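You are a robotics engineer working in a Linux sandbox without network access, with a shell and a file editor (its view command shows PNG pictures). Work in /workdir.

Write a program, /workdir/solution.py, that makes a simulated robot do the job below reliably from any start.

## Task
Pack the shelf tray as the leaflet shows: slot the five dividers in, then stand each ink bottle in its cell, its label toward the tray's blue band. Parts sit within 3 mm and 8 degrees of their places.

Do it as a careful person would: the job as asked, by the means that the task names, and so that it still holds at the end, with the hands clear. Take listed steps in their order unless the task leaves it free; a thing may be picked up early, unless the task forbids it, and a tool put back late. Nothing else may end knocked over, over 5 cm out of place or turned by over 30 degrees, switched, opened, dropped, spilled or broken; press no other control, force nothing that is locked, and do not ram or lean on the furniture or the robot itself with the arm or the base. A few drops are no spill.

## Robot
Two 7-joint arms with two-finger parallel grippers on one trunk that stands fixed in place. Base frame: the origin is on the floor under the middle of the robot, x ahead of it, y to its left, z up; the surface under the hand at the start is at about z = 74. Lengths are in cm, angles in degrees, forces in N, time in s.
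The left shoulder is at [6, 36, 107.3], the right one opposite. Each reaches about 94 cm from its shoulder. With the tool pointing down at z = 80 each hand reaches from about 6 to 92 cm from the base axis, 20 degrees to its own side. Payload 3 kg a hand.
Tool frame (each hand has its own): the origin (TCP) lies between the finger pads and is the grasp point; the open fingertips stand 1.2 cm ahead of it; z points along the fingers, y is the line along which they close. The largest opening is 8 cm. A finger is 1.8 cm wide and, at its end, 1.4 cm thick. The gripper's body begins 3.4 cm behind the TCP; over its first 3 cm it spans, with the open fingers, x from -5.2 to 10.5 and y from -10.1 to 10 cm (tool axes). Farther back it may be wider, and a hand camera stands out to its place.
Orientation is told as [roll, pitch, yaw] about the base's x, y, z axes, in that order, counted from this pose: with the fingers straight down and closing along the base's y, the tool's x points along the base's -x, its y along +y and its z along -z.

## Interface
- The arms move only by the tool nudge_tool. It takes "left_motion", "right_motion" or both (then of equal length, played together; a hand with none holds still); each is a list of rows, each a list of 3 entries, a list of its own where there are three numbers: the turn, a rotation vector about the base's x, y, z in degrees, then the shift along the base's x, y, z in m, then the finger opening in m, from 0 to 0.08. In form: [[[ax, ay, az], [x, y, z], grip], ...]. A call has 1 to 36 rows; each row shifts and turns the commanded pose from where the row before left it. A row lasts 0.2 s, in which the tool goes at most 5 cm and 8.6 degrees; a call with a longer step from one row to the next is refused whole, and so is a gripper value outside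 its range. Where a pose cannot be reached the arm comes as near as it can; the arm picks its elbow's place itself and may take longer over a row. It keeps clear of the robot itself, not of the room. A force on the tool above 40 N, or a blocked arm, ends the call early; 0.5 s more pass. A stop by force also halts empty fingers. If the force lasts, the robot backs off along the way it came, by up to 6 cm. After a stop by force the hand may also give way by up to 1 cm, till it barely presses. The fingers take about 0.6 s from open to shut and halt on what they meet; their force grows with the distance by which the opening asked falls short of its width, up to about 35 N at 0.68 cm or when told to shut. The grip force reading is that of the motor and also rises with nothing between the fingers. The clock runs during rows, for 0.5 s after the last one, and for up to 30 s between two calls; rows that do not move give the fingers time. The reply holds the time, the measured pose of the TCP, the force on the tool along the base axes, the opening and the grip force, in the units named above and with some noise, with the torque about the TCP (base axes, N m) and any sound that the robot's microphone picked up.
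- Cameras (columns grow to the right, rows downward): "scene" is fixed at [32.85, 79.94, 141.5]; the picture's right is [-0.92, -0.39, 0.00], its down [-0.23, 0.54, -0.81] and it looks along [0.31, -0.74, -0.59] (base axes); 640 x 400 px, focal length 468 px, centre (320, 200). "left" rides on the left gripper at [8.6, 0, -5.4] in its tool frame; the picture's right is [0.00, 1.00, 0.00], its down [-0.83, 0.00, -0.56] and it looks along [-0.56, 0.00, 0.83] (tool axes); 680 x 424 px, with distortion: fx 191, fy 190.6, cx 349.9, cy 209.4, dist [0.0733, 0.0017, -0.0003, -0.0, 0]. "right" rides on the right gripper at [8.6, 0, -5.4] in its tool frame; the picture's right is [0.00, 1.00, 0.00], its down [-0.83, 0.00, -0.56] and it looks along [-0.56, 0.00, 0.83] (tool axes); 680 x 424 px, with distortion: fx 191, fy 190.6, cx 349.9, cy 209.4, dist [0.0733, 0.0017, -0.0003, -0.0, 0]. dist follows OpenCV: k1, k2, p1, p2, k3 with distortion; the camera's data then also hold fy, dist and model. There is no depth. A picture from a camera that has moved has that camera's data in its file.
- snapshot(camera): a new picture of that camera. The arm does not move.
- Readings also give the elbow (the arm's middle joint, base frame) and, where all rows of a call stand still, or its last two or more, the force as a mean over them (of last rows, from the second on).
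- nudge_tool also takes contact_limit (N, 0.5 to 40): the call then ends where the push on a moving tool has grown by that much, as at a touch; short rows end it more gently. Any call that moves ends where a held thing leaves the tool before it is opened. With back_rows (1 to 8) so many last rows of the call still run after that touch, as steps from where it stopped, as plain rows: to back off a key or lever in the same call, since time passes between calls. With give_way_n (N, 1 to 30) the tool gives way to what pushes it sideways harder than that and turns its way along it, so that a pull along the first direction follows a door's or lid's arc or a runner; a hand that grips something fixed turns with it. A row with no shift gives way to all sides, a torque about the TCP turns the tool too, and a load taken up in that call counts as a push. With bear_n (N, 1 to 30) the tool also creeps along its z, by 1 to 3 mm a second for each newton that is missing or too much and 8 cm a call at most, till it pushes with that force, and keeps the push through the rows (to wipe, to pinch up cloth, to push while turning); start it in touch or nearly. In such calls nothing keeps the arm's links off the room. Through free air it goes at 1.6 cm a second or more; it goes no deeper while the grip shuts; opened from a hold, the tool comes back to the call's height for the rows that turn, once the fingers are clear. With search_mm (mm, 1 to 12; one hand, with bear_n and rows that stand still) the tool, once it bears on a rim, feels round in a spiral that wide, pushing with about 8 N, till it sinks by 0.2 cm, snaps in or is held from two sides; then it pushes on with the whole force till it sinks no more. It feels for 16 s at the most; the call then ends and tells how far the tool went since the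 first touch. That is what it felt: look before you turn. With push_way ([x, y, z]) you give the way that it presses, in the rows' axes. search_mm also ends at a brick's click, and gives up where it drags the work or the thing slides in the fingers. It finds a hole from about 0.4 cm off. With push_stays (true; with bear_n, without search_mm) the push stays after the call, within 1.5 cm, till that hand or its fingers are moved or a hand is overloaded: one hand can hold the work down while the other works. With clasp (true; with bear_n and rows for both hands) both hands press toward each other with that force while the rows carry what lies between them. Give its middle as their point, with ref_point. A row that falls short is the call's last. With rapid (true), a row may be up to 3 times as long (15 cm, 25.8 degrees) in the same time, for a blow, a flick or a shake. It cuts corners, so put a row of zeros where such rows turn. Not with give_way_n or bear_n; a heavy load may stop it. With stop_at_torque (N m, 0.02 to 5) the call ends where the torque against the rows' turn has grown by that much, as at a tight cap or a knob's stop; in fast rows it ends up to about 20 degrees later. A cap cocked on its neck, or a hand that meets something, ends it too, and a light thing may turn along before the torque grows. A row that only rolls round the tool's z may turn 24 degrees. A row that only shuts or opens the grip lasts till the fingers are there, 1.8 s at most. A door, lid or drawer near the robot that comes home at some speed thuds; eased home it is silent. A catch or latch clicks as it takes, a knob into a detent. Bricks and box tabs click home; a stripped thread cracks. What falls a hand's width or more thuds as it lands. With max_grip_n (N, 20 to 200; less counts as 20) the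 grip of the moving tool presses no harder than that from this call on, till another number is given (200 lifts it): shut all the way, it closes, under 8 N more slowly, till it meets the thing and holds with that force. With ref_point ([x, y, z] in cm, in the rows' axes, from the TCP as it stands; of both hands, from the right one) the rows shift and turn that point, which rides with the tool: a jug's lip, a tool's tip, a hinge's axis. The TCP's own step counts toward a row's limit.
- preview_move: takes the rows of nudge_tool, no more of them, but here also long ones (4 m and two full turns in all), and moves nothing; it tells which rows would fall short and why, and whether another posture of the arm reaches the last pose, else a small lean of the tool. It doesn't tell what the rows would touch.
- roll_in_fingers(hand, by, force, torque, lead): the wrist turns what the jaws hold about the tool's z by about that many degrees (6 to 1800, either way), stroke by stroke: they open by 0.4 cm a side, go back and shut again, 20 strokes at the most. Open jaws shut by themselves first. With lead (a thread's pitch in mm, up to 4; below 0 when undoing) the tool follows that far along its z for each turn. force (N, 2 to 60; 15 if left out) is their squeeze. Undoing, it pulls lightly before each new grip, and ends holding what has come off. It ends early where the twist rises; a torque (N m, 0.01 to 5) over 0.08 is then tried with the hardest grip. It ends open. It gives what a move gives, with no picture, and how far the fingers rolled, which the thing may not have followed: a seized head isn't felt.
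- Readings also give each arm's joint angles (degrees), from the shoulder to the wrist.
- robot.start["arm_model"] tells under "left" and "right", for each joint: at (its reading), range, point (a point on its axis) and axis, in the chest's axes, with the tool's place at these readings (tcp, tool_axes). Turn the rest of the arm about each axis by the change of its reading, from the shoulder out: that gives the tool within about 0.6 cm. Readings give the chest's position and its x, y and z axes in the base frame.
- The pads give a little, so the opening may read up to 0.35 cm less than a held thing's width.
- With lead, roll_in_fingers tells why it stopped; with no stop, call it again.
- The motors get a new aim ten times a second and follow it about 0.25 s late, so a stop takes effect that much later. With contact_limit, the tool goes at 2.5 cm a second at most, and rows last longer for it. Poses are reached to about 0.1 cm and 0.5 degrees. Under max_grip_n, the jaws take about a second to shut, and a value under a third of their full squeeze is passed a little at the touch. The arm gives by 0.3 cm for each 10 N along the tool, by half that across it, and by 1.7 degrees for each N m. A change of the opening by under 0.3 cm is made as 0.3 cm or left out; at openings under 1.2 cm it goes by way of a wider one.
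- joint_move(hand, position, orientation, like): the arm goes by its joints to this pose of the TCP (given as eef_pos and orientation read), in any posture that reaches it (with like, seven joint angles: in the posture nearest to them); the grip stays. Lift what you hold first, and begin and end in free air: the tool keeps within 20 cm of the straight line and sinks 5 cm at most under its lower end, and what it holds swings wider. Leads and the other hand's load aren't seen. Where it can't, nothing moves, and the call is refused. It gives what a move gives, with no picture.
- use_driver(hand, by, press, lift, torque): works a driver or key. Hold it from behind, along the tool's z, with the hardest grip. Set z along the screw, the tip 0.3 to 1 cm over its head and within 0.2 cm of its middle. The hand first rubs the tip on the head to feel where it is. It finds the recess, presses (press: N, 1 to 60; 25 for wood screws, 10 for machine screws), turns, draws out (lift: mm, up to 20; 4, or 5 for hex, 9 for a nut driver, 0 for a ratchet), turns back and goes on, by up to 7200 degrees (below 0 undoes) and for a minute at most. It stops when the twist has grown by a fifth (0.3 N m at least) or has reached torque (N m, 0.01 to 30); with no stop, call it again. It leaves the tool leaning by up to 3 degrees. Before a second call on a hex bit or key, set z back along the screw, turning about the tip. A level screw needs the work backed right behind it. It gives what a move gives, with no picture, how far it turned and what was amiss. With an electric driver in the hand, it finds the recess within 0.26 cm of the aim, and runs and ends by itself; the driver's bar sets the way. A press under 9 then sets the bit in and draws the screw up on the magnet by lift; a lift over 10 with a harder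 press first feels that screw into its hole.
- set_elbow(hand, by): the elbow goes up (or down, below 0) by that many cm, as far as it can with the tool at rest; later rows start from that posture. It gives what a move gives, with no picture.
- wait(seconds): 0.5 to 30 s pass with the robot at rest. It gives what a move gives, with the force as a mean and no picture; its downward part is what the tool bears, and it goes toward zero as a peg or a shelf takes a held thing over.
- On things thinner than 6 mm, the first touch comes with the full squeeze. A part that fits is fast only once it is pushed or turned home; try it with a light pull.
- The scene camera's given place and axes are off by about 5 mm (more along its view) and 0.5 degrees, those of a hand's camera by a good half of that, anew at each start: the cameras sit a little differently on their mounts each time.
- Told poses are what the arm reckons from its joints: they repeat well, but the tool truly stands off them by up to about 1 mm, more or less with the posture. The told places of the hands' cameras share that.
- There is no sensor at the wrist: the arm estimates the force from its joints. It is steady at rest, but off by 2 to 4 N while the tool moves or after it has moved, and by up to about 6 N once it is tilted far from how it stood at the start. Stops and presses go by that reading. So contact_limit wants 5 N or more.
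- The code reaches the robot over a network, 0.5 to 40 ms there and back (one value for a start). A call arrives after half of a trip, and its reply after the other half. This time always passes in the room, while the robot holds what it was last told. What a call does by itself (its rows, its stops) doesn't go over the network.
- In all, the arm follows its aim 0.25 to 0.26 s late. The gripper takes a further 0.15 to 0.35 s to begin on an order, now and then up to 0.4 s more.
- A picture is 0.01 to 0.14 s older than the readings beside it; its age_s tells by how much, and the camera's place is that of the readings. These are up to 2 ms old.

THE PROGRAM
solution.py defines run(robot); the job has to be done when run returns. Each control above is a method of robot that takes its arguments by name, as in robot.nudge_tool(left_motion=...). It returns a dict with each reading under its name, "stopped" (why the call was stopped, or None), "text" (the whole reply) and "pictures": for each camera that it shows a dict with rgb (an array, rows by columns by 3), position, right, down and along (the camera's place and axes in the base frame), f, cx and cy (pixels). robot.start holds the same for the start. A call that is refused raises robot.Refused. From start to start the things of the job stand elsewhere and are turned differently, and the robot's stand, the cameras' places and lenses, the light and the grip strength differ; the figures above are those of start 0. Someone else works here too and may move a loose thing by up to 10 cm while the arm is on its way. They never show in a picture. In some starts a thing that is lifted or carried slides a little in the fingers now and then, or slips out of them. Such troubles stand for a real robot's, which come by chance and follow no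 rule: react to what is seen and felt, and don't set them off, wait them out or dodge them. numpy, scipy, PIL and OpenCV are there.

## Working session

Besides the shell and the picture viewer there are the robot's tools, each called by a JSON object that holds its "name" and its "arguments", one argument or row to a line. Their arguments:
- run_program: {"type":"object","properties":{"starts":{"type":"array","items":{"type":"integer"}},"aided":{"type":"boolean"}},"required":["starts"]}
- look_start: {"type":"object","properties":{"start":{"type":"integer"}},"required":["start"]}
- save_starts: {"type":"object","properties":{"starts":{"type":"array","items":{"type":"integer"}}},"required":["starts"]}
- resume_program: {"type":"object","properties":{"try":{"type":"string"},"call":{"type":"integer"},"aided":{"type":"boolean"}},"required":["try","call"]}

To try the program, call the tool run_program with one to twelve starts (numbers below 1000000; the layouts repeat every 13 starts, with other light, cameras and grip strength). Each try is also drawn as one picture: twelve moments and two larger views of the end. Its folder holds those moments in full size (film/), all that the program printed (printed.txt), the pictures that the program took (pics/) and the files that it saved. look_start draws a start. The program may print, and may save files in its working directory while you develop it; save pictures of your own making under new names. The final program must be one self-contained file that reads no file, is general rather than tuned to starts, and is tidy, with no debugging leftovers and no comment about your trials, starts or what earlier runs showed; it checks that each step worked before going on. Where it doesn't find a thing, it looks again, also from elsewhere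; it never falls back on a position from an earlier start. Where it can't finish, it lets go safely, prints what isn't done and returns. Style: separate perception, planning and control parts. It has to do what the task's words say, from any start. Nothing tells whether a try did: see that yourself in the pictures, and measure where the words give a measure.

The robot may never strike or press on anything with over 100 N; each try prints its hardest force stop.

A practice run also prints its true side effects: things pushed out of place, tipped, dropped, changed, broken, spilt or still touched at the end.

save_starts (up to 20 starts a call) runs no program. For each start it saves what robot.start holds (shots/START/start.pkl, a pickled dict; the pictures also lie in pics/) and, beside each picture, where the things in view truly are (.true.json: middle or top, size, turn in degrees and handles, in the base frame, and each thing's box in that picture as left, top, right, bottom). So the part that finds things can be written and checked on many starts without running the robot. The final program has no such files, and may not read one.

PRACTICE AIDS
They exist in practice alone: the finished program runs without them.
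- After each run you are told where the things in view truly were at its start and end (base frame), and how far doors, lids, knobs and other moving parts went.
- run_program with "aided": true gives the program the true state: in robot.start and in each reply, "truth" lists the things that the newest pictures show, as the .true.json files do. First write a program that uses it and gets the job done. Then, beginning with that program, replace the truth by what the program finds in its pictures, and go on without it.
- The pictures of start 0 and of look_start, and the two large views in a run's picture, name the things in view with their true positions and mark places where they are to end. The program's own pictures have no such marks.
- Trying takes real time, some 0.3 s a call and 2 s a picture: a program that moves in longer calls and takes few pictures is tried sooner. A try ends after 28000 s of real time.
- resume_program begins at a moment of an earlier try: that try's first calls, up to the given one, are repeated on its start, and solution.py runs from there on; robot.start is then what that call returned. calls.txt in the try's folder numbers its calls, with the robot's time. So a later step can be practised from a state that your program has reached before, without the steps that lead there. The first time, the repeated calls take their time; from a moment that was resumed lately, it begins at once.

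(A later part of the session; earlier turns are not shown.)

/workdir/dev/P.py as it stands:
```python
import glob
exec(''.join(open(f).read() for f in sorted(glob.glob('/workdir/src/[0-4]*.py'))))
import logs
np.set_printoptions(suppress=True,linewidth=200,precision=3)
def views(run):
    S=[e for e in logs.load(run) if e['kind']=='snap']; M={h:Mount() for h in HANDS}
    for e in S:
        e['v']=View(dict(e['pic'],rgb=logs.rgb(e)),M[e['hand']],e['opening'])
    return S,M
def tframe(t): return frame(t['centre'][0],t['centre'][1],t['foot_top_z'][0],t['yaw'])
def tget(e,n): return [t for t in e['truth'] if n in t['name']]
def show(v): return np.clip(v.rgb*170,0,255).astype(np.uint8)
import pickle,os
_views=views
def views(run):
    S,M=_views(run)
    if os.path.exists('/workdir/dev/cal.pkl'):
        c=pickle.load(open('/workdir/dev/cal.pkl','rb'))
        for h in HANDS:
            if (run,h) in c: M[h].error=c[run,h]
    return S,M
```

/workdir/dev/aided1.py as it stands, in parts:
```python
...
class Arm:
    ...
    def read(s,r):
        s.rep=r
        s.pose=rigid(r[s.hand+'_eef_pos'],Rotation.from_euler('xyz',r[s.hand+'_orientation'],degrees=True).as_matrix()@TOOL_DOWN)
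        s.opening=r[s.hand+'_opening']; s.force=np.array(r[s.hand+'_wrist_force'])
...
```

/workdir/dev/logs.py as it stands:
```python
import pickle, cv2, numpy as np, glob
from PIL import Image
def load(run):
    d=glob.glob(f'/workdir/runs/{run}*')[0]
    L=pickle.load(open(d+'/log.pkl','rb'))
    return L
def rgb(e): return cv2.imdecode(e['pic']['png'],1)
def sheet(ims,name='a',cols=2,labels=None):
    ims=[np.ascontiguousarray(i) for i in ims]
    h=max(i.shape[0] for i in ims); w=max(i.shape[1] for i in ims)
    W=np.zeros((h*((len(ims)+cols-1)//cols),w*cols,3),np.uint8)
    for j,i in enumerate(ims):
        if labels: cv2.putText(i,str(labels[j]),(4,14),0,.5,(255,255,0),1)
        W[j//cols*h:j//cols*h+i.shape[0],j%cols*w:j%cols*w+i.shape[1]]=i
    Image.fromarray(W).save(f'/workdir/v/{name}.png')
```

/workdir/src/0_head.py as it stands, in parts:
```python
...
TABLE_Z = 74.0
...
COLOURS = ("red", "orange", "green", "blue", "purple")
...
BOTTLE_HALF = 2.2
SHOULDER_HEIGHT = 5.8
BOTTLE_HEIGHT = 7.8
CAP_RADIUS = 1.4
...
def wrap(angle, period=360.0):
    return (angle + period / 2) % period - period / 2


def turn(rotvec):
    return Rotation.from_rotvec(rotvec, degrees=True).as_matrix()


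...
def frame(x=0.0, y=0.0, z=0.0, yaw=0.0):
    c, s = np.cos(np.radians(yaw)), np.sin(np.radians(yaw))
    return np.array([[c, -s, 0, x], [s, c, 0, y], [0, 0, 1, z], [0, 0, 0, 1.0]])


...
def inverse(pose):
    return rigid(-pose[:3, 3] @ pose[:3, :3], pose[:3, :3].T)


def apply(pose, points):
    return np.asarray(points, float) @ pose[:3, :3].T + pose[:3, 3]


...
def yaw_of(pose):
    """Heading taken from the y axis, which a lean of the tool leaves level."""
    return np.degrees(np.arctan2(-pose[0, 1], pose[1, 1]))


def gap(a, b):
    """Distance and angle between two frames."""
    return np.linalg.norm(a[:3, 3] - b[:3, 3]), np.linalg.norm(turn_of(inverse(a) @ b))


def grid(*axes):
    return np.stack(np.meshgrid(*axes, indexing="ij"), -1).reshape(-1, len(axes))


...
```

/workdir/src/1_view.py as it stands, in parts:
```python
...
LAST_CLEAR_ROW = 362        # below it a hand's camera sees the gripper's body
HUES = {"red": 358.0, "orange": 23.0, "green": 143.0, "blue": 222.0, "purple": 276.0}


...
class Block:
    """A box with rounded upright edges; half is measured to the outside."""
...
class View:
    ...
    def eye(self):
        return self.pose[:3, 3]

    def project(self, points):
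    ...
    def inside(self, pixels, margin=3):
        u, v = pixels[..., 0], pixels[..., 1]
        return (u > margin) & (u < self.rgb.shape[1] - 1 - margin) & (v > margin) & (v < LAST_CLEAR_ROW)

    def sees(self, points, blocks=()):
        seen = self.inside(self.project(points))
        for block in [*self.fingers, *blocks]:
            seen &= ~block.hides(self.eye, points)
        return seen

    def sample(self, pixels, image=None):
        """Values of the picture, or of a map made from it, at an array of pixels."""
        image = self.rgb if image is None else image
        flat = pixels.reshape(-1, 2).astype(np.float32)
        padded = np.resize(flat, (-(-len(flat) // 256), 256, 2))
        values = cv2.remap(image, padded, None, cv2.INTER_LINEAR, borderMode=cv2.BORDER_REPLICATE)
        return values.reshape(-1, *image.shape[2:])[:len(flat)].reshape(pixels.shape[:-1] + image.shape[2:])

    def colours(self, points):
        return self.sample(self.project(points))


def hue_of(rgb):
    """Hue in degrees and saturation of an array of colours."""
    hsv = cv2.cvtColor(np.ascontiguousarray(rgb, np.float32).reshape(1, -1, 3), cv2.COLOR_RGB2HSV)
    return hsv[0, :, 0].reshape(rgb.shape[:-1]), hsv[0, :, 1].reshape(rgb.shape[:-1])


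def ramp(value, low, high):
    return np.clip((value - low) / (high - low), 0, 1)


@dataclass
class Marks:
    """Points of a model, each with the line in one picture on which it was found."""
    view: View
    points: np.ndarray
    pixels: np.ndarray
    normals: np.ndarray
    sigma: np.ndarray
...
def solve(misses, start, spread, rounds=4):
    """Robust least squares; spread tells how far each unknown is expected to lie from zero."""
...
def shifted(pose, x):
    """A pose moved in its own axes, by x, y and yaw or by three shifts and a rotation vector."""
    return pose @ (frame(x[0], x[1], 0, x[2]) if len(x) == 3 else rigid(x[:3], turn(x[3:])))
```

View /workdir/v/a.png

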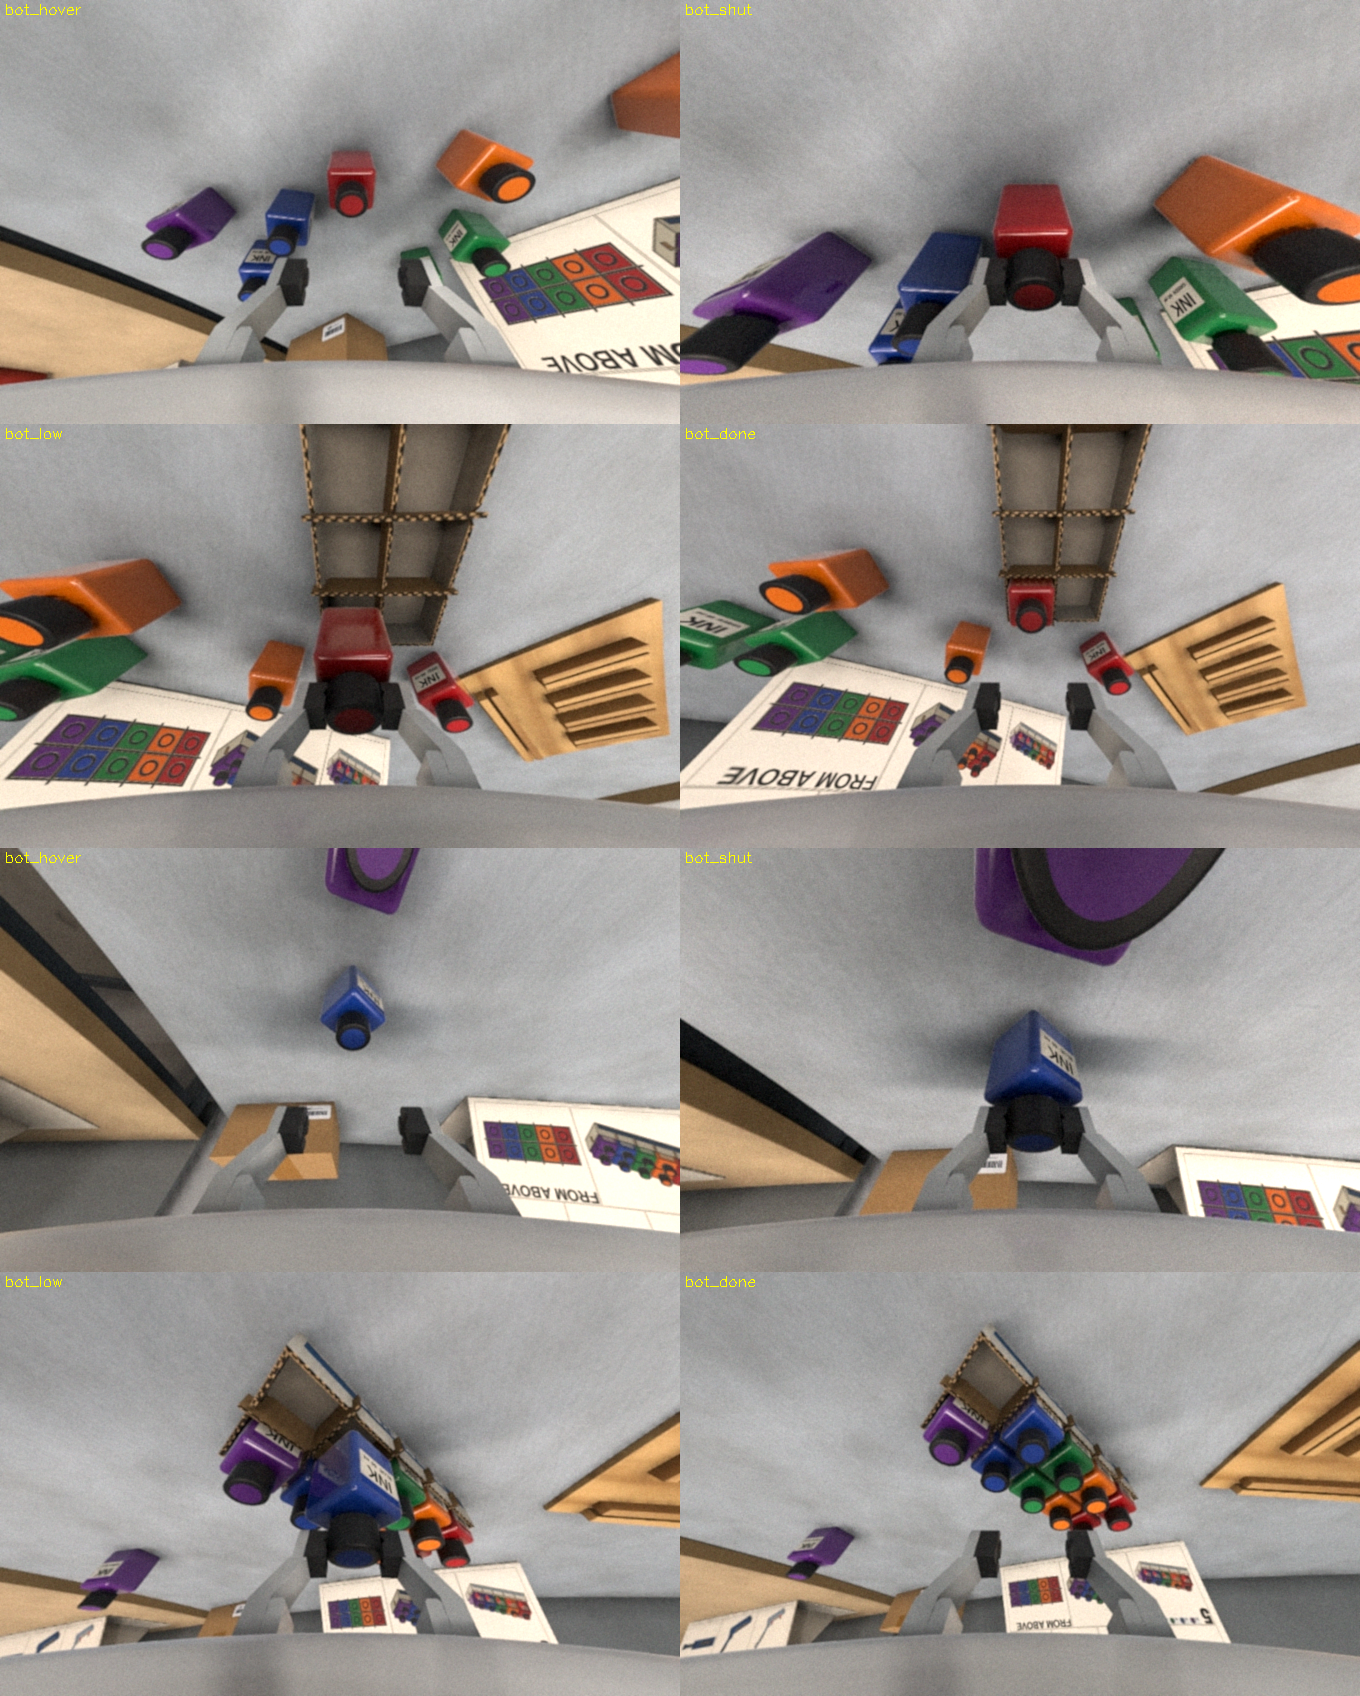

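```bash
cd /workdir/dev && cat > t5.py <<'E'
from P import *
RUNS=['005','006_start3','006_start4','006_start8','006_start12']
faces={c:[] for c in COLOURS}
for run in RUNS:
    S,M=views(run); st={c:([],[]) for c in COLOURS}; ring=[]
    for e in S:
        if e['tag'] not in('survey','calib','bot_hover','bot_shut'): continue
        v=e['v']; B=[t for t in tget(e,'bottle') if t['tilt']<2]; bl=[Block(tframe(t)@frame(z=3.9),(2.2,2.2,3.9)) for t in B]
        for i,t in enumerate(B):
            T=tframe(t); c=t['name'].split()[0]
            if T[2,3]>74.2: continue
            oth=bl[:i]+bl[i+1:]+[Block(tframe(x)@frame(z=2),(13.3,5.8,2)) for x in tget(e,'tray')]
            p=apply(T,[[0,0,7.8]])
            if v.sees(p,oth).all() and np.linalg.norm(p-v.eye)<35:
                st[c][0].append(v.colours(p)[0]); 
            for k in range(4):
                F=T@frame(yaw=90*k); n=-F[:3,1]; p=apply(F,grid([-1,0,1],[-2.2],[2,3,4])); d=v.eye-p[4]
                if n@d/np.linalg.norm(d)>.2 and v.sees(p,oth).all():
                    if k: st[c][1].append(v.colours(p).mean(0))
                    elif n@d/np.linalg.norm(d)>.45 and np.linalg.norm(d)<17:
                        g=grid(np.arange(6.3,-.5,-.03),[-2.2],np.arange(-2.6,2.6,.03))[:,::-1].reshape(227,-1,3)
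                        faces[c].append(np.clip(v.colours(apply(F,g))*170,0,255).astype(np.uint8))
    for c in COLOURS:
        o=[]
        for a in st[c]:
            a=np.array(a); h,s=hue_of(a); h=HUES[c]+wrap(h-HUES[c]); o.append('n%3d h%s s%s v%s'%(len(a),np.percentile(h,[3,50,97]).round(),np.percentile(s,[3,50,97]).round(2),np.percentile(a.max(1),[3,50,97]).round(2)))
        print(run,c[:3],' | '.join(o))
logs.sheet([f for c in COLOURS for f in faces[c][:4]],'a',7)
E
python t5.py
```

```text
005 red n  6 h[359. 361. 363.] s[0.64 0.71 0.76] v[0.32 1.08 1.24] | n 13 h[359. 360. 362.] s[0.15 0.48 0.56] v[0.51 0.65 0.77]
005 ora n 12 h[22. 24. 26.] s[0.73 0.82 0.86] v[0.86 1.5  1.63] | n 27 h[16. 19. 21.] s[0.36 0.63 0.76] v[0.52 0.86 1.01]
005 gre n  9 h[130. 136. 137.] s[0.48 0.61 0.63] v[0.24 0.82 0.9 ] | n 17 h[132. 136. 137.] s[0.22 0.39 0.46] v[0.41 0.5  0.58]
005 blu n  6 h[225. 226. 229.] s[0.53 0.65 0.69] v[0.27 0.77 1.05] | n 16 h[226. 227. 229.] s[0.27 0.48 0.63] v[0.51 0.58 0.66]
005 pur n  9 h[279. 284. 285.] s[0.46 0.54 0.6 ] v[0.31 0.83 0.93] | n 16 h[270. 274. 290.] s[0.2  0.33 0.6 ] v[0.38 0.48 0.64]
006_start3 red n  7 h[360. 361. 361.] s[0.63 0.67 0.71] v[0.53 1.13 1.25] | n 10 h[358. 359. 362.] s[0.21 0.52 0.59] v[0.6  0.66 0.88]
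006_start3 ora n 12 h[22. 25. 27.] s[0.7  0.8  0.83] v[0.76 1.46 1.57] | n 20 h[15. 18. 21.] s[0.4  0.6  0.74] v[0.74 0.88 1.06]
006_start3 gre n  6 h[127. 134. 136.] s[0.41 0.57 0.64] v[0.42 0.81 0.9 ] | n 26 h[125. 136. 138.] s[0.14 0.41 0.51] v[0.42 0.56 0.72]
006_start3 blu n  6 h[226. 227. 229.] s[0.51 0.62 0.69] v[0.92 0.99 1.03] | n 16 h[227. 228. 230.] s[0.2  0.47 0.58] v[0.51 0.64 0.78]
006_start3 pur n  9 h[283. 285. 286.] s[0.48 0.5  0.59] v[0.68 0.93 0.96] | n 21 h[275. 277. 278.] s[0.2  0.43 0.5 ] v[0.47 0.56 0.63]
006_start4 red n  7 h[359. 360. 379.] s[0.27 0.69 0.77] v[0.41 0.72 1.06] | n 27 h[355. 358. 359.] s[0.22 0.45 0.66] v[0.49 0.69 0.81]
006_start4 ora n 14 h[21. 23. 26.] s[0.71 0.8  0.82] v[0.7  1.44 1.61] | n 21 h[15. 18. 20.] s[0.32 0.62 0.75] v[0.73 0.95 1.04]
006_start4 gre n  7 h[126. 135. 138.] s[0.3  0.52 0.62] v[0.27 0.66 0.86] | n 24 h[118. 140. 150.] s[0.07 0.34 0.57] v[0.32 0.56 0.76]
006_start4 blu n 13 h[225. 227. 230.] s[0.49 0.65 0.67] v[0.39 0.94 1.1 ] | n 24 h[226. 227. 229.] s[0.2  0.51 0.56] v[0.43 0.62 0.81]
006_start4 pur n 18 h[281. 284. 286.] s[0.37 0.54 0.6 ] v[0.33 0.81 0.97] | n 33 h[270. 276. 281.] s[0.18 0.39 0.46] v[0.44 0.53 0.72]
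006_start8 red n 13 h[359. 360. 362.] s[0.69 0.75 0.77] v[0.43 1.1  1.24] | n 17 h[356. 359. 374.] s[0.27 0.55 0.64] v[0.55 0.73 0.89]
006_start8 ora n 17 h[21. 24. 25.] s[0.77 0.84 0.87] v[0.63 1.48 1.87] | n 32 h[15. 19. 21.] s[0.35 0.68 0.74] v[0.71 0.94 1.08]
006_start8 gre n 14 h[ 45. 136. 142.] s[0.06 0.61 0.71] v[0.18 0.64 0.89] | n 16 h[131. 136. 140.] s[0.14 0.3  0.53] v[0.4  0.56 0.74]
006_start8 blu n  9 h[225. 226. 233.] s[0.52 0.67 0.72] v[0.33 0.83 0.96] | n 13 h[226. 228. 230.] s[0.29 0.47 0.57] v[0.42 0.57 0.65]
006_start8 pur n 14 h[280. 283. 286.] s[0.41 0.54 0.58] v[0.31 0.83 0.95] | n 28 h[271. 275. 277.] s[0.14 0.39 0.48] v[0.41 0.5  0.63]
006_start12 red n  8 h[357. 359. 361.] s[0.68 0.74 0.77] v[0.4  0.89 1.29] | n 21 h[356. 359. 360.] s[0.16 0.48 0.62] v[0.59 0.65 0.81]
006_start12 ora n 12 h[20. 23. 24.] s[0.74 0.84 0.86] v[0.51 1.37 1.65] | n 32 h[14. 18. 25.] s[0.37 0.62 0.85] v[0.64 0.89 1.09]
006_start12 gre n 11 h[130. 136. 137.] s[0.42 0.59 0.65] v[0.32 0.69 0.9 ] | n 21 h[132. 140. 145.] s[0.08 0.4  0.64] v[0.37 0.54 0.74]
006_start12 blu n 14 h[226. 227. 229.] s[0.51 0.65 0.68] v[0.36 0.99 1.14] | n 20 h[224. 228. 230.] s[0.19 0.4  0.6 ] v[0.51 0.65 0.77]
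006_start12 pur n 11 h[282. 284. 285.] s[0.44 0.57 0.62] v[0.42 0.73 0.99] | n 25 h[269. 276. 280.] s[0.15 0.39 0.53] v[0.4  0.54 0.74]
```

View /workdir/v/a.png

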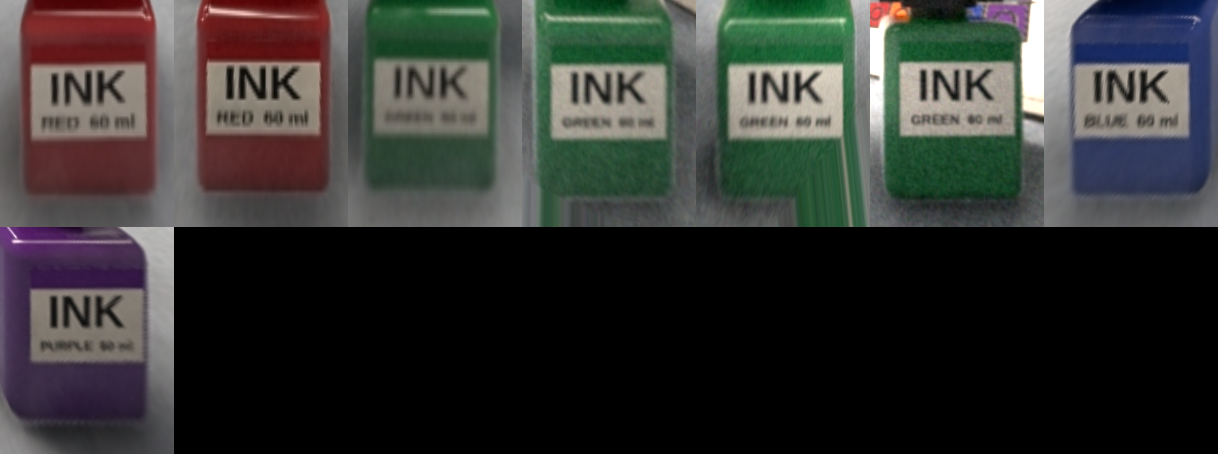

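```bash
cd /workdir && python - <<'E'
s=open('src/1_view.py').read()
s=s.replace('''HUES = {"red": 358.0, "orange": 23.0, "green": 143.0, "blue": 222.0, "purple": 276.0}
''','''HUES = {"red": (355.0, 12.0), "orange": (19.0, 7.0), "green": (138.0, 25.0), "blue": (227.0, 14.0),
        "purple": (280.0, 20.0)}       # middle and half-width
''')
s=s.replace('''def ramp(value, low, high):
    return np.clip((value - low) / (high - low), 0, 1)
''','''def ramp(value, low, high):
    return np.clip((value - low) / (high - low), 0, 1)


def likeness(rgb, colour):
    """From 0 to 1: how well each pixel fits a named colour."""
    hue, saturation = hue_of(rgb)
    middle, width = HUES[colour]
    value = rgb.max(-1)
    return ramp(np.abs(wrap(hue - middle)), width + 4, width) * ramp(saturation * value / (value + 0.08), 0.12, 0.26)
''')
open('src/1_view.py','w').write(s)
E
cat > src/3_bottle.py <<'E'


# ======================================================================================
# Perception: the bottles, by their coloured outlines, cap tops and labels
# ======================================================================================

BODY_ROUNDING = 0.5
DISC_RADIUS = 1.05
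LABEL_HALF, LABEL_LOW, LABEL_HIGH = 1.72, 2.16, 4.41


def bottle_blocks(pose):
    cap = (BOTTLE_HEIGHT - SHOULDER_HEIGHT) / 2
    return [Block(pose @ frame(z=SHOULDER_HEIGHT / 2), (BOTTLE_HALF, BOTTLE_HALF, SHOULDER_HEIGHT / 2), BODY_ROUNDING),
            Block(pose @ frame(z=SHOULDER_HEIGHT + cap), (CAP_RADIUS, CAP_RADIUS, cap), CAP_RADIUS)]


def bottle_outline(eye, labelled):
    """Where the colour ends for an eye in the bottle's frame: points, their tangents and outward ways."""
    half = np.array([BOTTLE_HALF, BOTTLE_HALF, SHOULDER_HEIGHT / 2]) - BODY_ROUNDING
    axes, rows = np.eye(3), []
    for k in range(3):
        for a, b in grid((-1, 1), (-1, 1))[..., None] * axes[[k - 1, k - 2]]:
            middle = (a + b) * half + [0, 0, SHOULDER_HEIGHT / 2]
            out = np.cross(axes[k], middle - eye)
            out *= np.sign(out @ (a + b)) / np.linalg.norm(out)
            if min(out @ a, out @ b) > -0.05:
                rows += [(middle + t * half * axes[k] + BODY_ROUNDING * out, axes[k], out)
                         for t in (-0.9, -0.45, 0, 0.45, 0.9)]
    if eye[2] - BOTTLE_HEIGHT > 0.3 * np.linalg.norm(eye[:2]):
        for angle in np.radians(np.arange(0, 360, 36)):
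            out = np.array([np.cos(angle), np.sin(angle), 0])
            rows.append((DISC_RADIUS * out + [0, 0, BOTTLE_HEIGHT], np.cross(axes[2], out), out))
    if labelled and -eye[1] - BOTTLE_HALF > 0.3 * np.linalg.norm(eye[::2] - [0, LABEL_HIGH]):
        for x in (-1.3, 0, 1.3):
            rows += [((x, -BOTTLE_HALF, LABEL_LOW), axes[0], axes[2]), ((x, -BOTTLE_HALF, LABEL_HIGH), axes[0], -axes[2])]
    return np.array(rows).reshape(-1, 3, 3).transpose(1, 0, 2)


def edge_marks(view, colour, pose, outline, search, blocks=()):
    """Finds where a colour ends, up to search cm from each point of an outline. Also counts those in sight."""
    points, tangents, outs = outline
    placed = apply(pose, points)
    seen = view.sees(placed, blocks)
    if not seen.any():
        return Marks(view, np.zeros((0, 3)), np.zeros((0, 2)), np.zeros((0, 2)), np.zeros(0)), 0
    points, placed = points[seen], placed[seen]
    pixels = view.project(placed)
    way = view.project(placed + 0.05 * tangents[seen] @ pose[:3, :3].T) - pixels
    normals = way[:, ::-1] * [1, -1] / (np.linalg.norm(way, axis=1, keepdims=True) + 1e-9)
    normals *= np.sign(((view.project(placed + 0.05 * outs[seen] @ pose[:3, :3].T) - pixels) * normals).sum(1))[:, None]
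    reach = max(2.0, search * view.focal[0] / np.linalg.norm(placed - view.eye, axis=1).mean())
    steps = np.arange(-np.ceil(reach) - 3, np.ceil(reach) + 3.1, 0.5)
    line = pixels[:, None] + steps[None, :, None] * normals[:, None]
    rgb = sum(view.sample(line + k * (normals[:, ::-1] * [1, -1])[:, None]) for k in (-1, 0, 1)) / 3
    like = likeness(rgb, colour)
    tint = rgb - rgb.mean(-1, keepdims=True)
    across = tint[:, :-10] - tint[:, 10:]
    across /= np.linalg.norm(across, axis=-1, keepdims=True) + 1e-6
    fall = ((tint[:, 3:-7] - tint[:, 7:-3]) * across).sum(-1)
    gate = np.maximum(like[:, :-10], like[:, 2:-8]) * (1 - 0.9 * like[:, 10:])
    crest = (fall[:, 1:-1] >= np.maximum(fall[:, :-2], fall[:, 2:])) * (fall * gate)[:, 1:-1]
    best = (crest * np.exp(-0.5 * (steps[6:-6] / reach) ** 2)).argmax(1) + 1
    rows = np.arange(len(points))
    low, peak, high = (fall[rows, best + k] for k in (-1, 0, 1))
    offset = steps[best + 5] + 0.5 * np.clip((high - low) / (2 * (2 * peak - low - high) + 1e-9), -1, 1)
    found = (crest[rows, best - 1] > 0.015) & (gate[rows, best] > 0.3)
    marks = Marks(view, points[found], (pixels + offset[:, None] * normals)[found], normals[found],
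                  0.25 + 0.02 / peak[found])
    return marks, len(points)


def fit_bottle(views, colour, place, spread, blocks=(), searches=(0.8, 0.4, 0.2), labelled=False):
    """Fits the pose place(x) to the views. Returns it, the share of outline that agrees, and x's uncertainty."""
    x = np.zeros(len(spread))
    for search in searches:
        pose = place(x)
        cap = Block(pose @ frame(z=6.7), (1.3, 1.3, 1.0))
        hits = [edge_marks(view, colour, pose, bottle_outline(apply(inverse(pose), view.eye), labelled),
                           search, [cap, *blocks]) for view in views]

        def misses(x):
            return np.concatenate([marks.misses(place(x)) for marks, _ in hits])

        x, doubt = solve(misses, x, spread)
    return place(x), (np.abs(misses(x)) < 3).sum() / max(12, sum(count for _, count in hits)), doubt


def bottle_filling(view, colour, pose, blocks=()):
    """How much of a bottle's coloured surface is in sight, and how well the picture fits there."""
    band = grid((-1.2, 0, 1.2), (-BOTTLE_HALF,), (1.3, 4.9))
    points = np.vstack([apply(frame(yaw=yaw), band) for yaw in (0, 90, 180, 270)]
                       + [grid((-1.55, 1.55), (-1.55, 1.55), (SHOULDER_HEIGHT,)), grid((-0.4, 0.4), (-0.4, 0.4), (BOTTLE_HEIGHT,))])
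    normals = np.repeat([[0, -1, 0], [1, 0, 0], [0, 1, 0], [-1, 0, 0], [0, 0, 1]], [6, 6, 6, 6, 8], axis=0)
    rays = apply(inverse(pose), view.eye) - points
    placed = apply(pose, points)
    seen = ((rays * normals).sum(1) > 0.25 * np.linalg.norm(rays, axis=1)) & view.sees(
        placed, [Block(pose @ frame(z=6.8), (1.3, 1.3, 0.9)), *blocks])
    return seen.sum() / 14, likeness(view.colours(placed), colour)[seen].sum() / max(1, seen.sum())


def label_evidence(view, colour, pose, blocks=()):
    """For each of the four faces, from -y round by +x: above 0 where the label shows, below 0 where it doesn't."""
    evidence = np.zeros(4)
    for k in range(4):
        face = pose @ frame(yaw=90 * k)
        label = apply(face, grid(np.linspace(-1.2, 1.2, 5), (-BOTTLE_HALF,), (2.6, 3.0, 3.4, 3.8, 4.1)))
        ray = view.eye - label[12]
        slant, distance = -face[:3, 1] @ ray / np.linalg.norm(ray), np.linalg.norm(ray)
        seen = view.sees(label, blocks)
        if slant < 0.2 or seen.sum() < 6:
            continue
        rgb = view.colours(label)[seen]
        coloured = likeness(rgb, colour).mean()
        pale = ((hue_of(rgb)[1] < 0.25) & (rgb.max(-1) > 0.25)).mean()
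        weight = seen.mean() * ramp(slant, 0.15, 0.45) * min(1.0, (25 / distance) ** 2)
        evidence[k] = weight * (ramp(coloured, 0.35, 0.15) * ramp(pale, 0.3, 0.6) - ramp(coloured, 0.5, 0.8))
    return evidence


def cap_tops(view, step=0.2):
    """Guesses at standing bottles: coloured discs in dark rings, at the height of a cap. Rows of colour, x, y."""
    xs, ys = (np.arange(c - 32, c + 32, step) for c in view.eye[:2])
    plane = grid(xs, ys, [TABLE_Z + BOTTLE_HEIGHT]).reshape(len(xs), len(ys), 3)
    pixels = view.project(plane)
    rgb = view.sample(pixels)
    rise = view.eye[2] - plane[0, 0, 2]
    usable = view.inside(pixels, 6) & (np.linalg.norm(plane - view.eye, axis=-1) < 2.6 * rise)
    radius = np.linalg.norm(grid(*[np.arange(-8, 9) * step] * 2), axis=1).reshape(17, 17)

    def mean(image, low, high):
        kernel = ((radius >= low) & (radius < high)).astype(np.float32)
        return cv2.filter2D(image.astype(np.float32), -1, kernel / kernel.sum())

    value = rgb.max(-1)
    dark = ramp(mean(value, 1.15, 1.4) / (mean(value, 0, 0.85) + 0.01), 0.95, 0.45)
    guesses = []
    for colour in COLOURS:
        score = mean(likeness(rgb, colour), 0, 0.85) * dark * usable
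        peaks = np.argwhere((score > 0.35) & (score == ndimage.maximum_filter(score, 15)))
        guesses += [(score[i, j], colour, xs[i], ys[j]) for i, j in peaks]
    return [guess[1:] for guess in sorted(guesses, reverse=True)[:24]]


def fit_standing(views, colour, pose, blocks=(), yaws=(0, 30, 60)):
    """The best fit of an upright bottle near a pose; its yaw is only known to a quarter turn."""
    fits = [fit_bottle(views, colour, lambda x: shifted(pose @ frame(yaw=yaw), x), (1, 1, 30), blocks) for yaw in yaws]
    return max(fits, key=lambda fit: fit[1])
E
cd dev && cat > t6.py <<'E'
from P import *
import time,sys
RUNS=sys.argv[1:] or ['005','006_start3','006_start4','006_start8','006_start12']
for run in RUNS:
    S,M=views(run); good=[]; bad=[]; t0=time.process_time(); n=0; lab=[]
    for i,e in enumerate(S):
        if e['tag'] not in('start','survey','calib','bot_hover'): continue
        if e['tag']=='calib' and i>20: continue
        v=e['v']; n+=1
        B=tget(e,'bottle')
        for c,x,y in cap_tops(v):
            p,q,d=fit_standing([v],c,frame(x,y,TABLE_Z))
            s,f=bottle_filling(v,c,p)
            t=min([t for t in B if c in t['name']],key=lambda t:gap(tframe(t),p)[0],default=None)
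            if t is not None and gap(tframe(t),p)[0]<1.5:
                T=tframe(t)
                if T[2,3]>74.2: continue
                good.append([q,s,f,*(p-T)[:2,3],wrap(yaw_of(p)-yaw_of(T),90),*d,np.linalg.norm(v.eye-p[:3,3]),e['tag']=='bot_hover' and np.linalg.norm(apply(inverse(e['pose']),p[:3,3])[:2])<8 and c in e['name']])
                if q>.5: lab.append(label_evidence(v,c,p@frame(yaw=np.round(wrap(yaw_of(T)-yaw_of(p))/90)*90),[b for o in B if o is not t for b in bottle_blocks(tframe(o))]))
            else: bad.append((i,c,round(p[0,3]),round(p[1,3]),round(q,2),round(s,2),round(f,2)))
    g=np.array(good); lab=np.array(lab)
    print(run,'t/view %.2f'%((time.process_time()-t0)/n),'good',len(g),'bad',len(bad),'q pct',np.percentile(g[:,0],[5,25,50,75]),'fill',np.percentile(g[:,2],[5,25,50]))
    k=g[:,0]>.55; print('  q>.55',k.sum(),'mean',g[k,3:6].mean(0),'sd',g[k,3:6].std(0),'max',abs(g[k,3:6]).max(0),'doubt',np.median(g[k,6:9],0))
    k=g[:,-1]>0; print('  hover',k.sum(),'mean',g[k,3:6].mean(0),'sd',g[k,3:6].std(0),'max',abs(g[k,3:6]).max(0),'minq',g[k,0].min())
    print('  label min',lab.min(0),'max',lab.max(0))
    print('  bad',[(*b[:4],*map(float,b[4:])) for b in sorted(bad,key=lambda b:-b[4])[:6]])
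E
python t6.py
```

```text
005 t/view 0.42 good 97 bad 106 q pct [0.556 0.636 0.724 0.822] fill [0.805 0.92  0.953]
  q>.55 93 mean [-0.061  0.128 -0.569] sd [0.113 0.173 4.613] max [ 0.399  0.521 13.14 ] doubt [0.019 0.018 0.812]
  hover 5 mean [ 0.017  0.089 -0.084] sd [0.082 0.064 1.448] max [0.106 0.157 2.238] minq 0.5555555555555556
  label min [ 0. -1. -1. -1.] max [1.    0.    0.    0.294]
  bad [(8, 'orange', 74, 9, 0.35, 0.93, 0.56), (5, 'blue', 80, -21, 0.32, 1.0, 0.69), (1, 'orange', 58, -25, 0.31, 0.93, 0.44), (9, 'purple', 41, 2, 0.3, 0.93, 0.46), (40, 'blue', 45, -27, 0.3, 0.93, 0.44), (5, 'red', 74, -17, 0.28, 0.93, 0.46)]
006_start3 t/view 0.47 good 93 bad 67 q pct [0.481 0.647 0.75  0.826] fill [0.848 0.95  0.99 ]
  q>.55 87 mean [ 0.003 -0.018  0.037] sd [0.072 0.076 3.23 ] max [0.203 0.23  6.991] doubt [0.018 0.017 0.696]
  hover 6 mean [0.02  0.121 0.224] sd [0.041 0.015 1.217] max [0.07  0.137 2.756] minq 0.475
  label min [ 0.    -0.977 -1.    -0.914] max [1.    0.    0.    0.079]
  bad [(1, 'purple', 58, -1, 0.28, 1.0, 0.57), (11, 'red', 54, -4, 0.28, 1.0, 0.5), (4, 'orange', 65, -16, 0.26, 0.71, 0.42), (5, 'green', 85, -12, 0.26, 0.93, 0.69), (6, 'orange', 63, -12, 0.26, 0.93, 0.47), (39, 'orange', 60, -14, 0.25, 0.5, 0.71)]
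006_start4 t/view 0.40 good 99 bad 109 q pct [0.468 0.636 0.735 0.822] fill [0.823 0.926 0.995]
  q>.55 86 mean [-0.004  0.065  0.042] sd [0.085 0.059 3.331] max [0.259 0.184 8.892] doubt [0.015 0.014 0.642]
  hover 19 mean [-0.01   0.057 -0.419] sd [0.04  0.048 1.858] max [0.104 0.13  5.872] minq 0.5757575757575758
  label min [ 0.    -1.    -0.793 -1.   ] max [0.833 0.009 0.099 0.   ]
  bad [(9, 'orange', 69, 26, 0.36, 0.86, 0.75), (11, 'red', 86, -10, 0.3, 1.0, 0.99), (12, 'orange', 59, -8, 0.3, 0.5, 0.71), (39, 'orange', 58, -18, 0.28, 0.5, 0.71), (2, 'blue', 65, -30, 0.26, 0.93, 0.54), (5, 'red', 84, -12, 0.26, 0.93, 0.62)]
006_start8 t/view 0.43 good 135 bad 108 q pct [0.492 0.694 0.76  0.833] fill [0.811 0.923 0.964]
  q>.55 124 mean [ 0.003 -0.084  0.137] sd [0.067 0.077 3.45 ] max [ 0.139  0.357 11.291] doubt [0.016 0.018 0.69 ]
  hover 20 mean [ 0.006 -0.06  -1.021] sd [0.061 0.07  3.007] max [0.136 0.159 9.826] minq 0.45454545454545453
  label min [ 0. -1. -1. -1.] max [1.    0.294 0.    0.079]
  bad [(6, 'red', 68, -14, 0.31, 0.93, 0.62), (47, 'red', 72, 16, 0.3, 1.36, 0.71), (10, 'orange', 94, 24, 0.28, 1.14, 0.28), (4, 'orange', 80, 3, 0.26, 1.0, 0.61), (5, 'red', 69, -16, 0.26, 0.93, 0.58), (11, 'green', 84, -7, 0.25, 0.93, 0.58)]
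006_start12 t/view 0.48 good 135 bad 88 q pct [0.515 0.735 0.809 0.906] fill [0.81  0.944 0.979]
  q>.55 127 mean [-0.01  -0.008  0.447] sd [0.083 0.08  2.771] max [0.252 0.224 7.542] doubt [0.018 0.019 0.8  ]
  hover 20 mean [0.001 0.022 0.335] sd [0.061 0.05  2.305] max [0.092 0.105 6.431] minq 0.30303030303030304
  label min [ 0. -1. -1. -1.] max [0.882 0.091 0.    0.048]
  bad [(13, 'green', 66, 2, 0.43, 0.29, 0.5), (35, 'green', 57, -30, 0.35, 0.93, 0.41), (3, 'orange', 82, -30, 0.33, 0.93, 0.55), (5, 'green', 69, 1, 0.32, 0.93, 0.44), (35, 'green', 68, -3, 0.32, 0.64, 0.67), (5, 'red', 73, -16, 0.28, 0.93, 0.62)]
```

```bash
cd /workdir/dev && cat >> P.py <<'E'
def crop(v,center,half_cm,marks=None,pose=None,out=340,pts=None):
    c=v.project(np.array(center)[None])[0]; r=half_cm*v.focal[0]/np.linalg.norm(v.eye-center)*1.15; k=out/2/r
    A=np.array([[k,0,out/2-k*c[0]],[0,k,out/2-k*c[1]]]); im=cv2.warpAffine(show(v),A,(out,out),flags=cv2.INTER_CUBIC)
    def dot(p,col):
        for q in p: cv2.circle(im,tuple(((q*k+A[:,2])*16).astype(int)),24,col,-1,cv2.LINE_AA,4)
    if marks is not None: dot(marks.pixels,(255,255,0)); dot(v.project(apply(pose,marks.points)),(0,255,255))
    if pts is not None: dot(v.project(pts),(255,255,255))
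    return im
E
cat > t7.py <<'E'
from P import *
ims=[]
for run in ['006_start8','006_start4']:
    S,M=views(run)
    for e in [e for e in S if e['tag']=='bot_hover'][:12:2]:
        v=e['v']; t=min([t for t in tget(e,e['name'])],key=lambda t:gap(tframe(t),e['pose'])[0]); T=tframe(t); c=e['name'].split()[0]
        m,n=edge_marks(v,c,T,bottle_outline(apply(inverse(T),v.eye),True),.4,[Block(T @ frame(z=6.7), (1.3, 1.3, 1.0))])
        ims.append(crop(v,apply(T,[0,0,4]),4,m,T))
logs.sheet(ims,'a',4)
E
python t7.py
```

```text
(no output)
```

View /workdir/v/a.png

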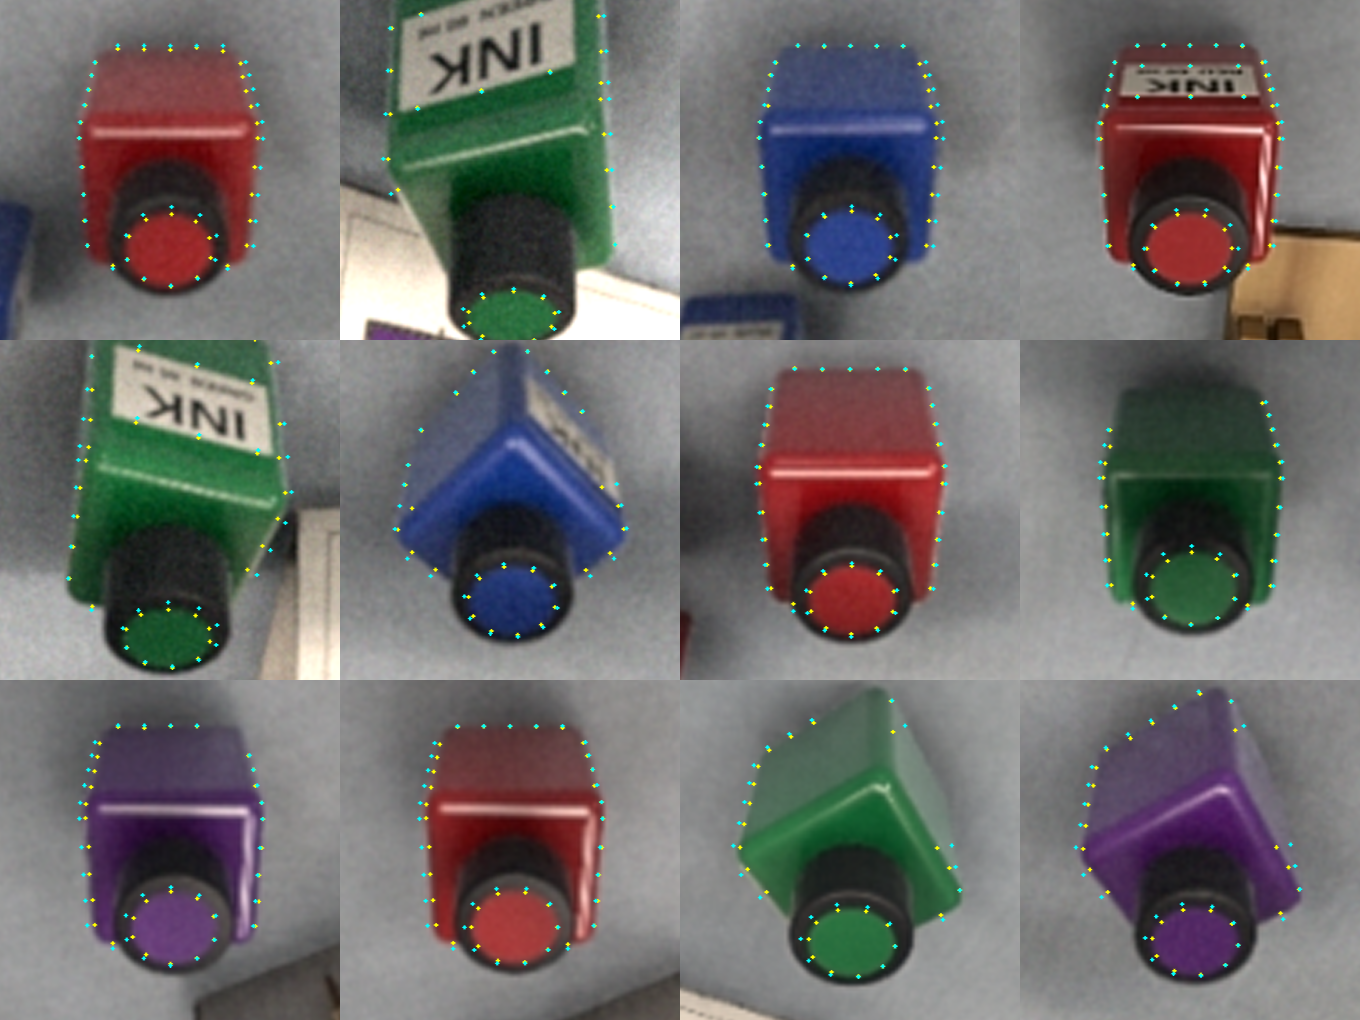

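```bash
cd /workdir && python - <<'E'
s=open('src/1_view.py').read()
s=s.replace('"blue": (227.0, 14.0)','"blue": (229.0, 10.0)')
s=s.replace('''def likeness(rgb, colour):''','''def likeness(rgb, colour, faint=0.12):''').replace("0.12, 0.26)","faint, 2 * faint)")
open('src/1_view.py','w').write(s)
s=open('src/3_bottle.py').read()
s=s.replace("""    like = likeness(rgb, colour)
    tint = rgb - rgb.mean(-1, keepdims=True)
""","""    like = likeness(ndimage.uniform_filter1d(rgb, 3, axis=1), colour, FAINT)
    tint = rgb - LUM * rgb.mean(-1, keepdims=True)
""").replace("DISC_RADIUS = 1.05","DISC_RADIUS = 0.98\nFAINT=.06\nLUM=.5\nINSET=0.0")
s=s.replace("(pixels + offset[:, None] * normals)[found]","(pixels + (offset[:, None] + INSET) * normals)[found]")
open('src/3_bottle.py','w').write(s)
E
cd dev && cat > t8.py <<'E'
from P import *
import P,itertools
D=[]
for run in ['005','006_start3','006_start4','006_start8','006_start12']:
    S,M=views(run)
    for i,e in enumerate(S):
        if e['tag']!='bot_shut' or e['opening']<2.5 or e['opening']>2.9: continue
        t=min(tget(e,e['name']),key=lambda t:gap(tframe(t),e['pose'])[0]); T=tframe(t)
        D.append((S[i-1]['v'],e['v'],e['name'].split()[0],T))
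    del S
for faint,lum,inset in [(.12,1,0),(.12,1,.7),(.06,1,.7),(.06,.5,0),(.06,.5,.4),(.06,.2,0),(.06,.2,.3),(.04,.5,.3),(.09,.5,.3),(.06,.75,.4)]:
    P.FAINT,P.LUM,P.INSET=faint,lum,inset; o=[]
    for k in ([0],[1],[0,1]):
        R=[]
        for *V,c,T in D:
            p,q,d=fit_bottle([V[j] for j in k],c,lambda x:shifted(T@frame(.1,-.1,0,3),x),(1,1,30),searches=(.4,.2,.2),labelled=True)
            dd=(p-T)[:3,3]; R.append([dd@V[1].tool[:3,0],dd@V[1].tool[:3,1],wrap(yaw_of(p)-yaw_of(T)),q])
        R=np.array(R); o.append('m%s sd%s mx%.1f'%(R.mean(0).round(2),R.std(0)[:3].round(2),abs(R[:,2]).max()))
    print(faint,lum,inset,' | '.join(o))
E
python t8.py
```

```text
0.12 1 0 m[-0.02  0.03  0.2   0.81] sd[0.05 0.07 2.03] mx6.3 | m[-0.08  0.03  0.33  0.83] sd[0.06 0.06 1.41] mx4.9 | m[-0.05  0.03  0.25  0.8 ] sd[0.05 0.06 1.03] mx3.5
0.12 1 0.7 m[ 0.02  0.03 -0.12  0.87] sd[0.05 0.07 0.85] mx3.6 | m[-0.03  0.03  0.3   0.84] sd[0.06 0.05 1.18] mx4.0 | m[-0.01  0.03  0.05  0.84] sd[0.05 0.06 0.59] mx2.1
0.06 1 0.7 m[ 0.02  0.03 -0.03  0.89] sd[0.05 0.08 0.66] mx2.3 | m[-0.03  0.03  0.23  0.85] sd[0.05 0.06 1.19] mx4.3 | m[-0.    0.02  0.05  0.85] sd[0.05 0.06 0.49] mx1.7
0.06 0.5 0 m[-0.03  0.03  0.31  0.75] sd[0.05 0.08 1.27] mx3.8 | m[-0.08  0.03  0.27  0.76] sd[0.06 0.06 1.37] mx3.4 | m[-0.06  0.03  0.17  0.72] sd[0.05 0.07 0.88] mx2.3
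0.06 0.5 0.4 m[0.   0.02 0.07 0.84] sd[0.05 0.08 0.72] mx2.2 | m[-0.05  0.03  0.24  0.78] sd[0.05 0.06 1.28] mx3.3 | m[-0.03  0.02  0.03  0.79] sd[0.05 0.07 0.67] mx2.6
0.06 0.2 0 m[-0.03  0.03  0.31  0.69] sd[0.05 0.08 1.43] mx4.7 | m[-0.08  0.03  0.17  0.72] sd[0.06 0.06 1.35] mx3.7 | m[-0.06  0.03  0.15  0.69] sd[0.05 0.07 0.96] mx2.9
0.06 0.2 0.3 m[-0.    0.03  0.12  0.78] sd[0.05 0.08 0.88] mx2.9 | m[-0.06  0.03  0.2   0.75] sd[0.06 0.06 1.36] mx3.8 | m[-0.04  0.02 -0.    0.73] sd[0.05 0.07 0.74] mx2.6
0.04 0.5 0.3 m[-0.    0.03  0.17  0.8 ] sd[0.05 0.08 0.81] mx2.8 | m[-0.06  0.03  0.11  0.74] sd[0.05 0.06 1.19] mx2.8 | m[-0.03  0.03  0.02  0.75] sd[0.04 0.07 0.75] mx3.3
0.09 0.5 0.3 m[-0.    0.02  0.08  0.82] sd[0.04 0.08 0.91] mx2.7 | m[-0.06  0.03  0.4   0.78] sd[0.06 0.06 1.56] mx5.5 | m[-0.04  0.03  0.1   0.78] sd[0.04 0.07 0.69] mx2.3
0.06 0.75 0.4 m[ 0.    0.03 -0.02  0.87] sd[0.05 0.08 0.69] mx2.1 | m[-0.05  0.03  0.23  0.82] sd[0.05 0.06 1.09] mx3.1 | m[-0.02  0.03  0.06  0.83] sd[0.05 0.07 0.64] mx2.5
```

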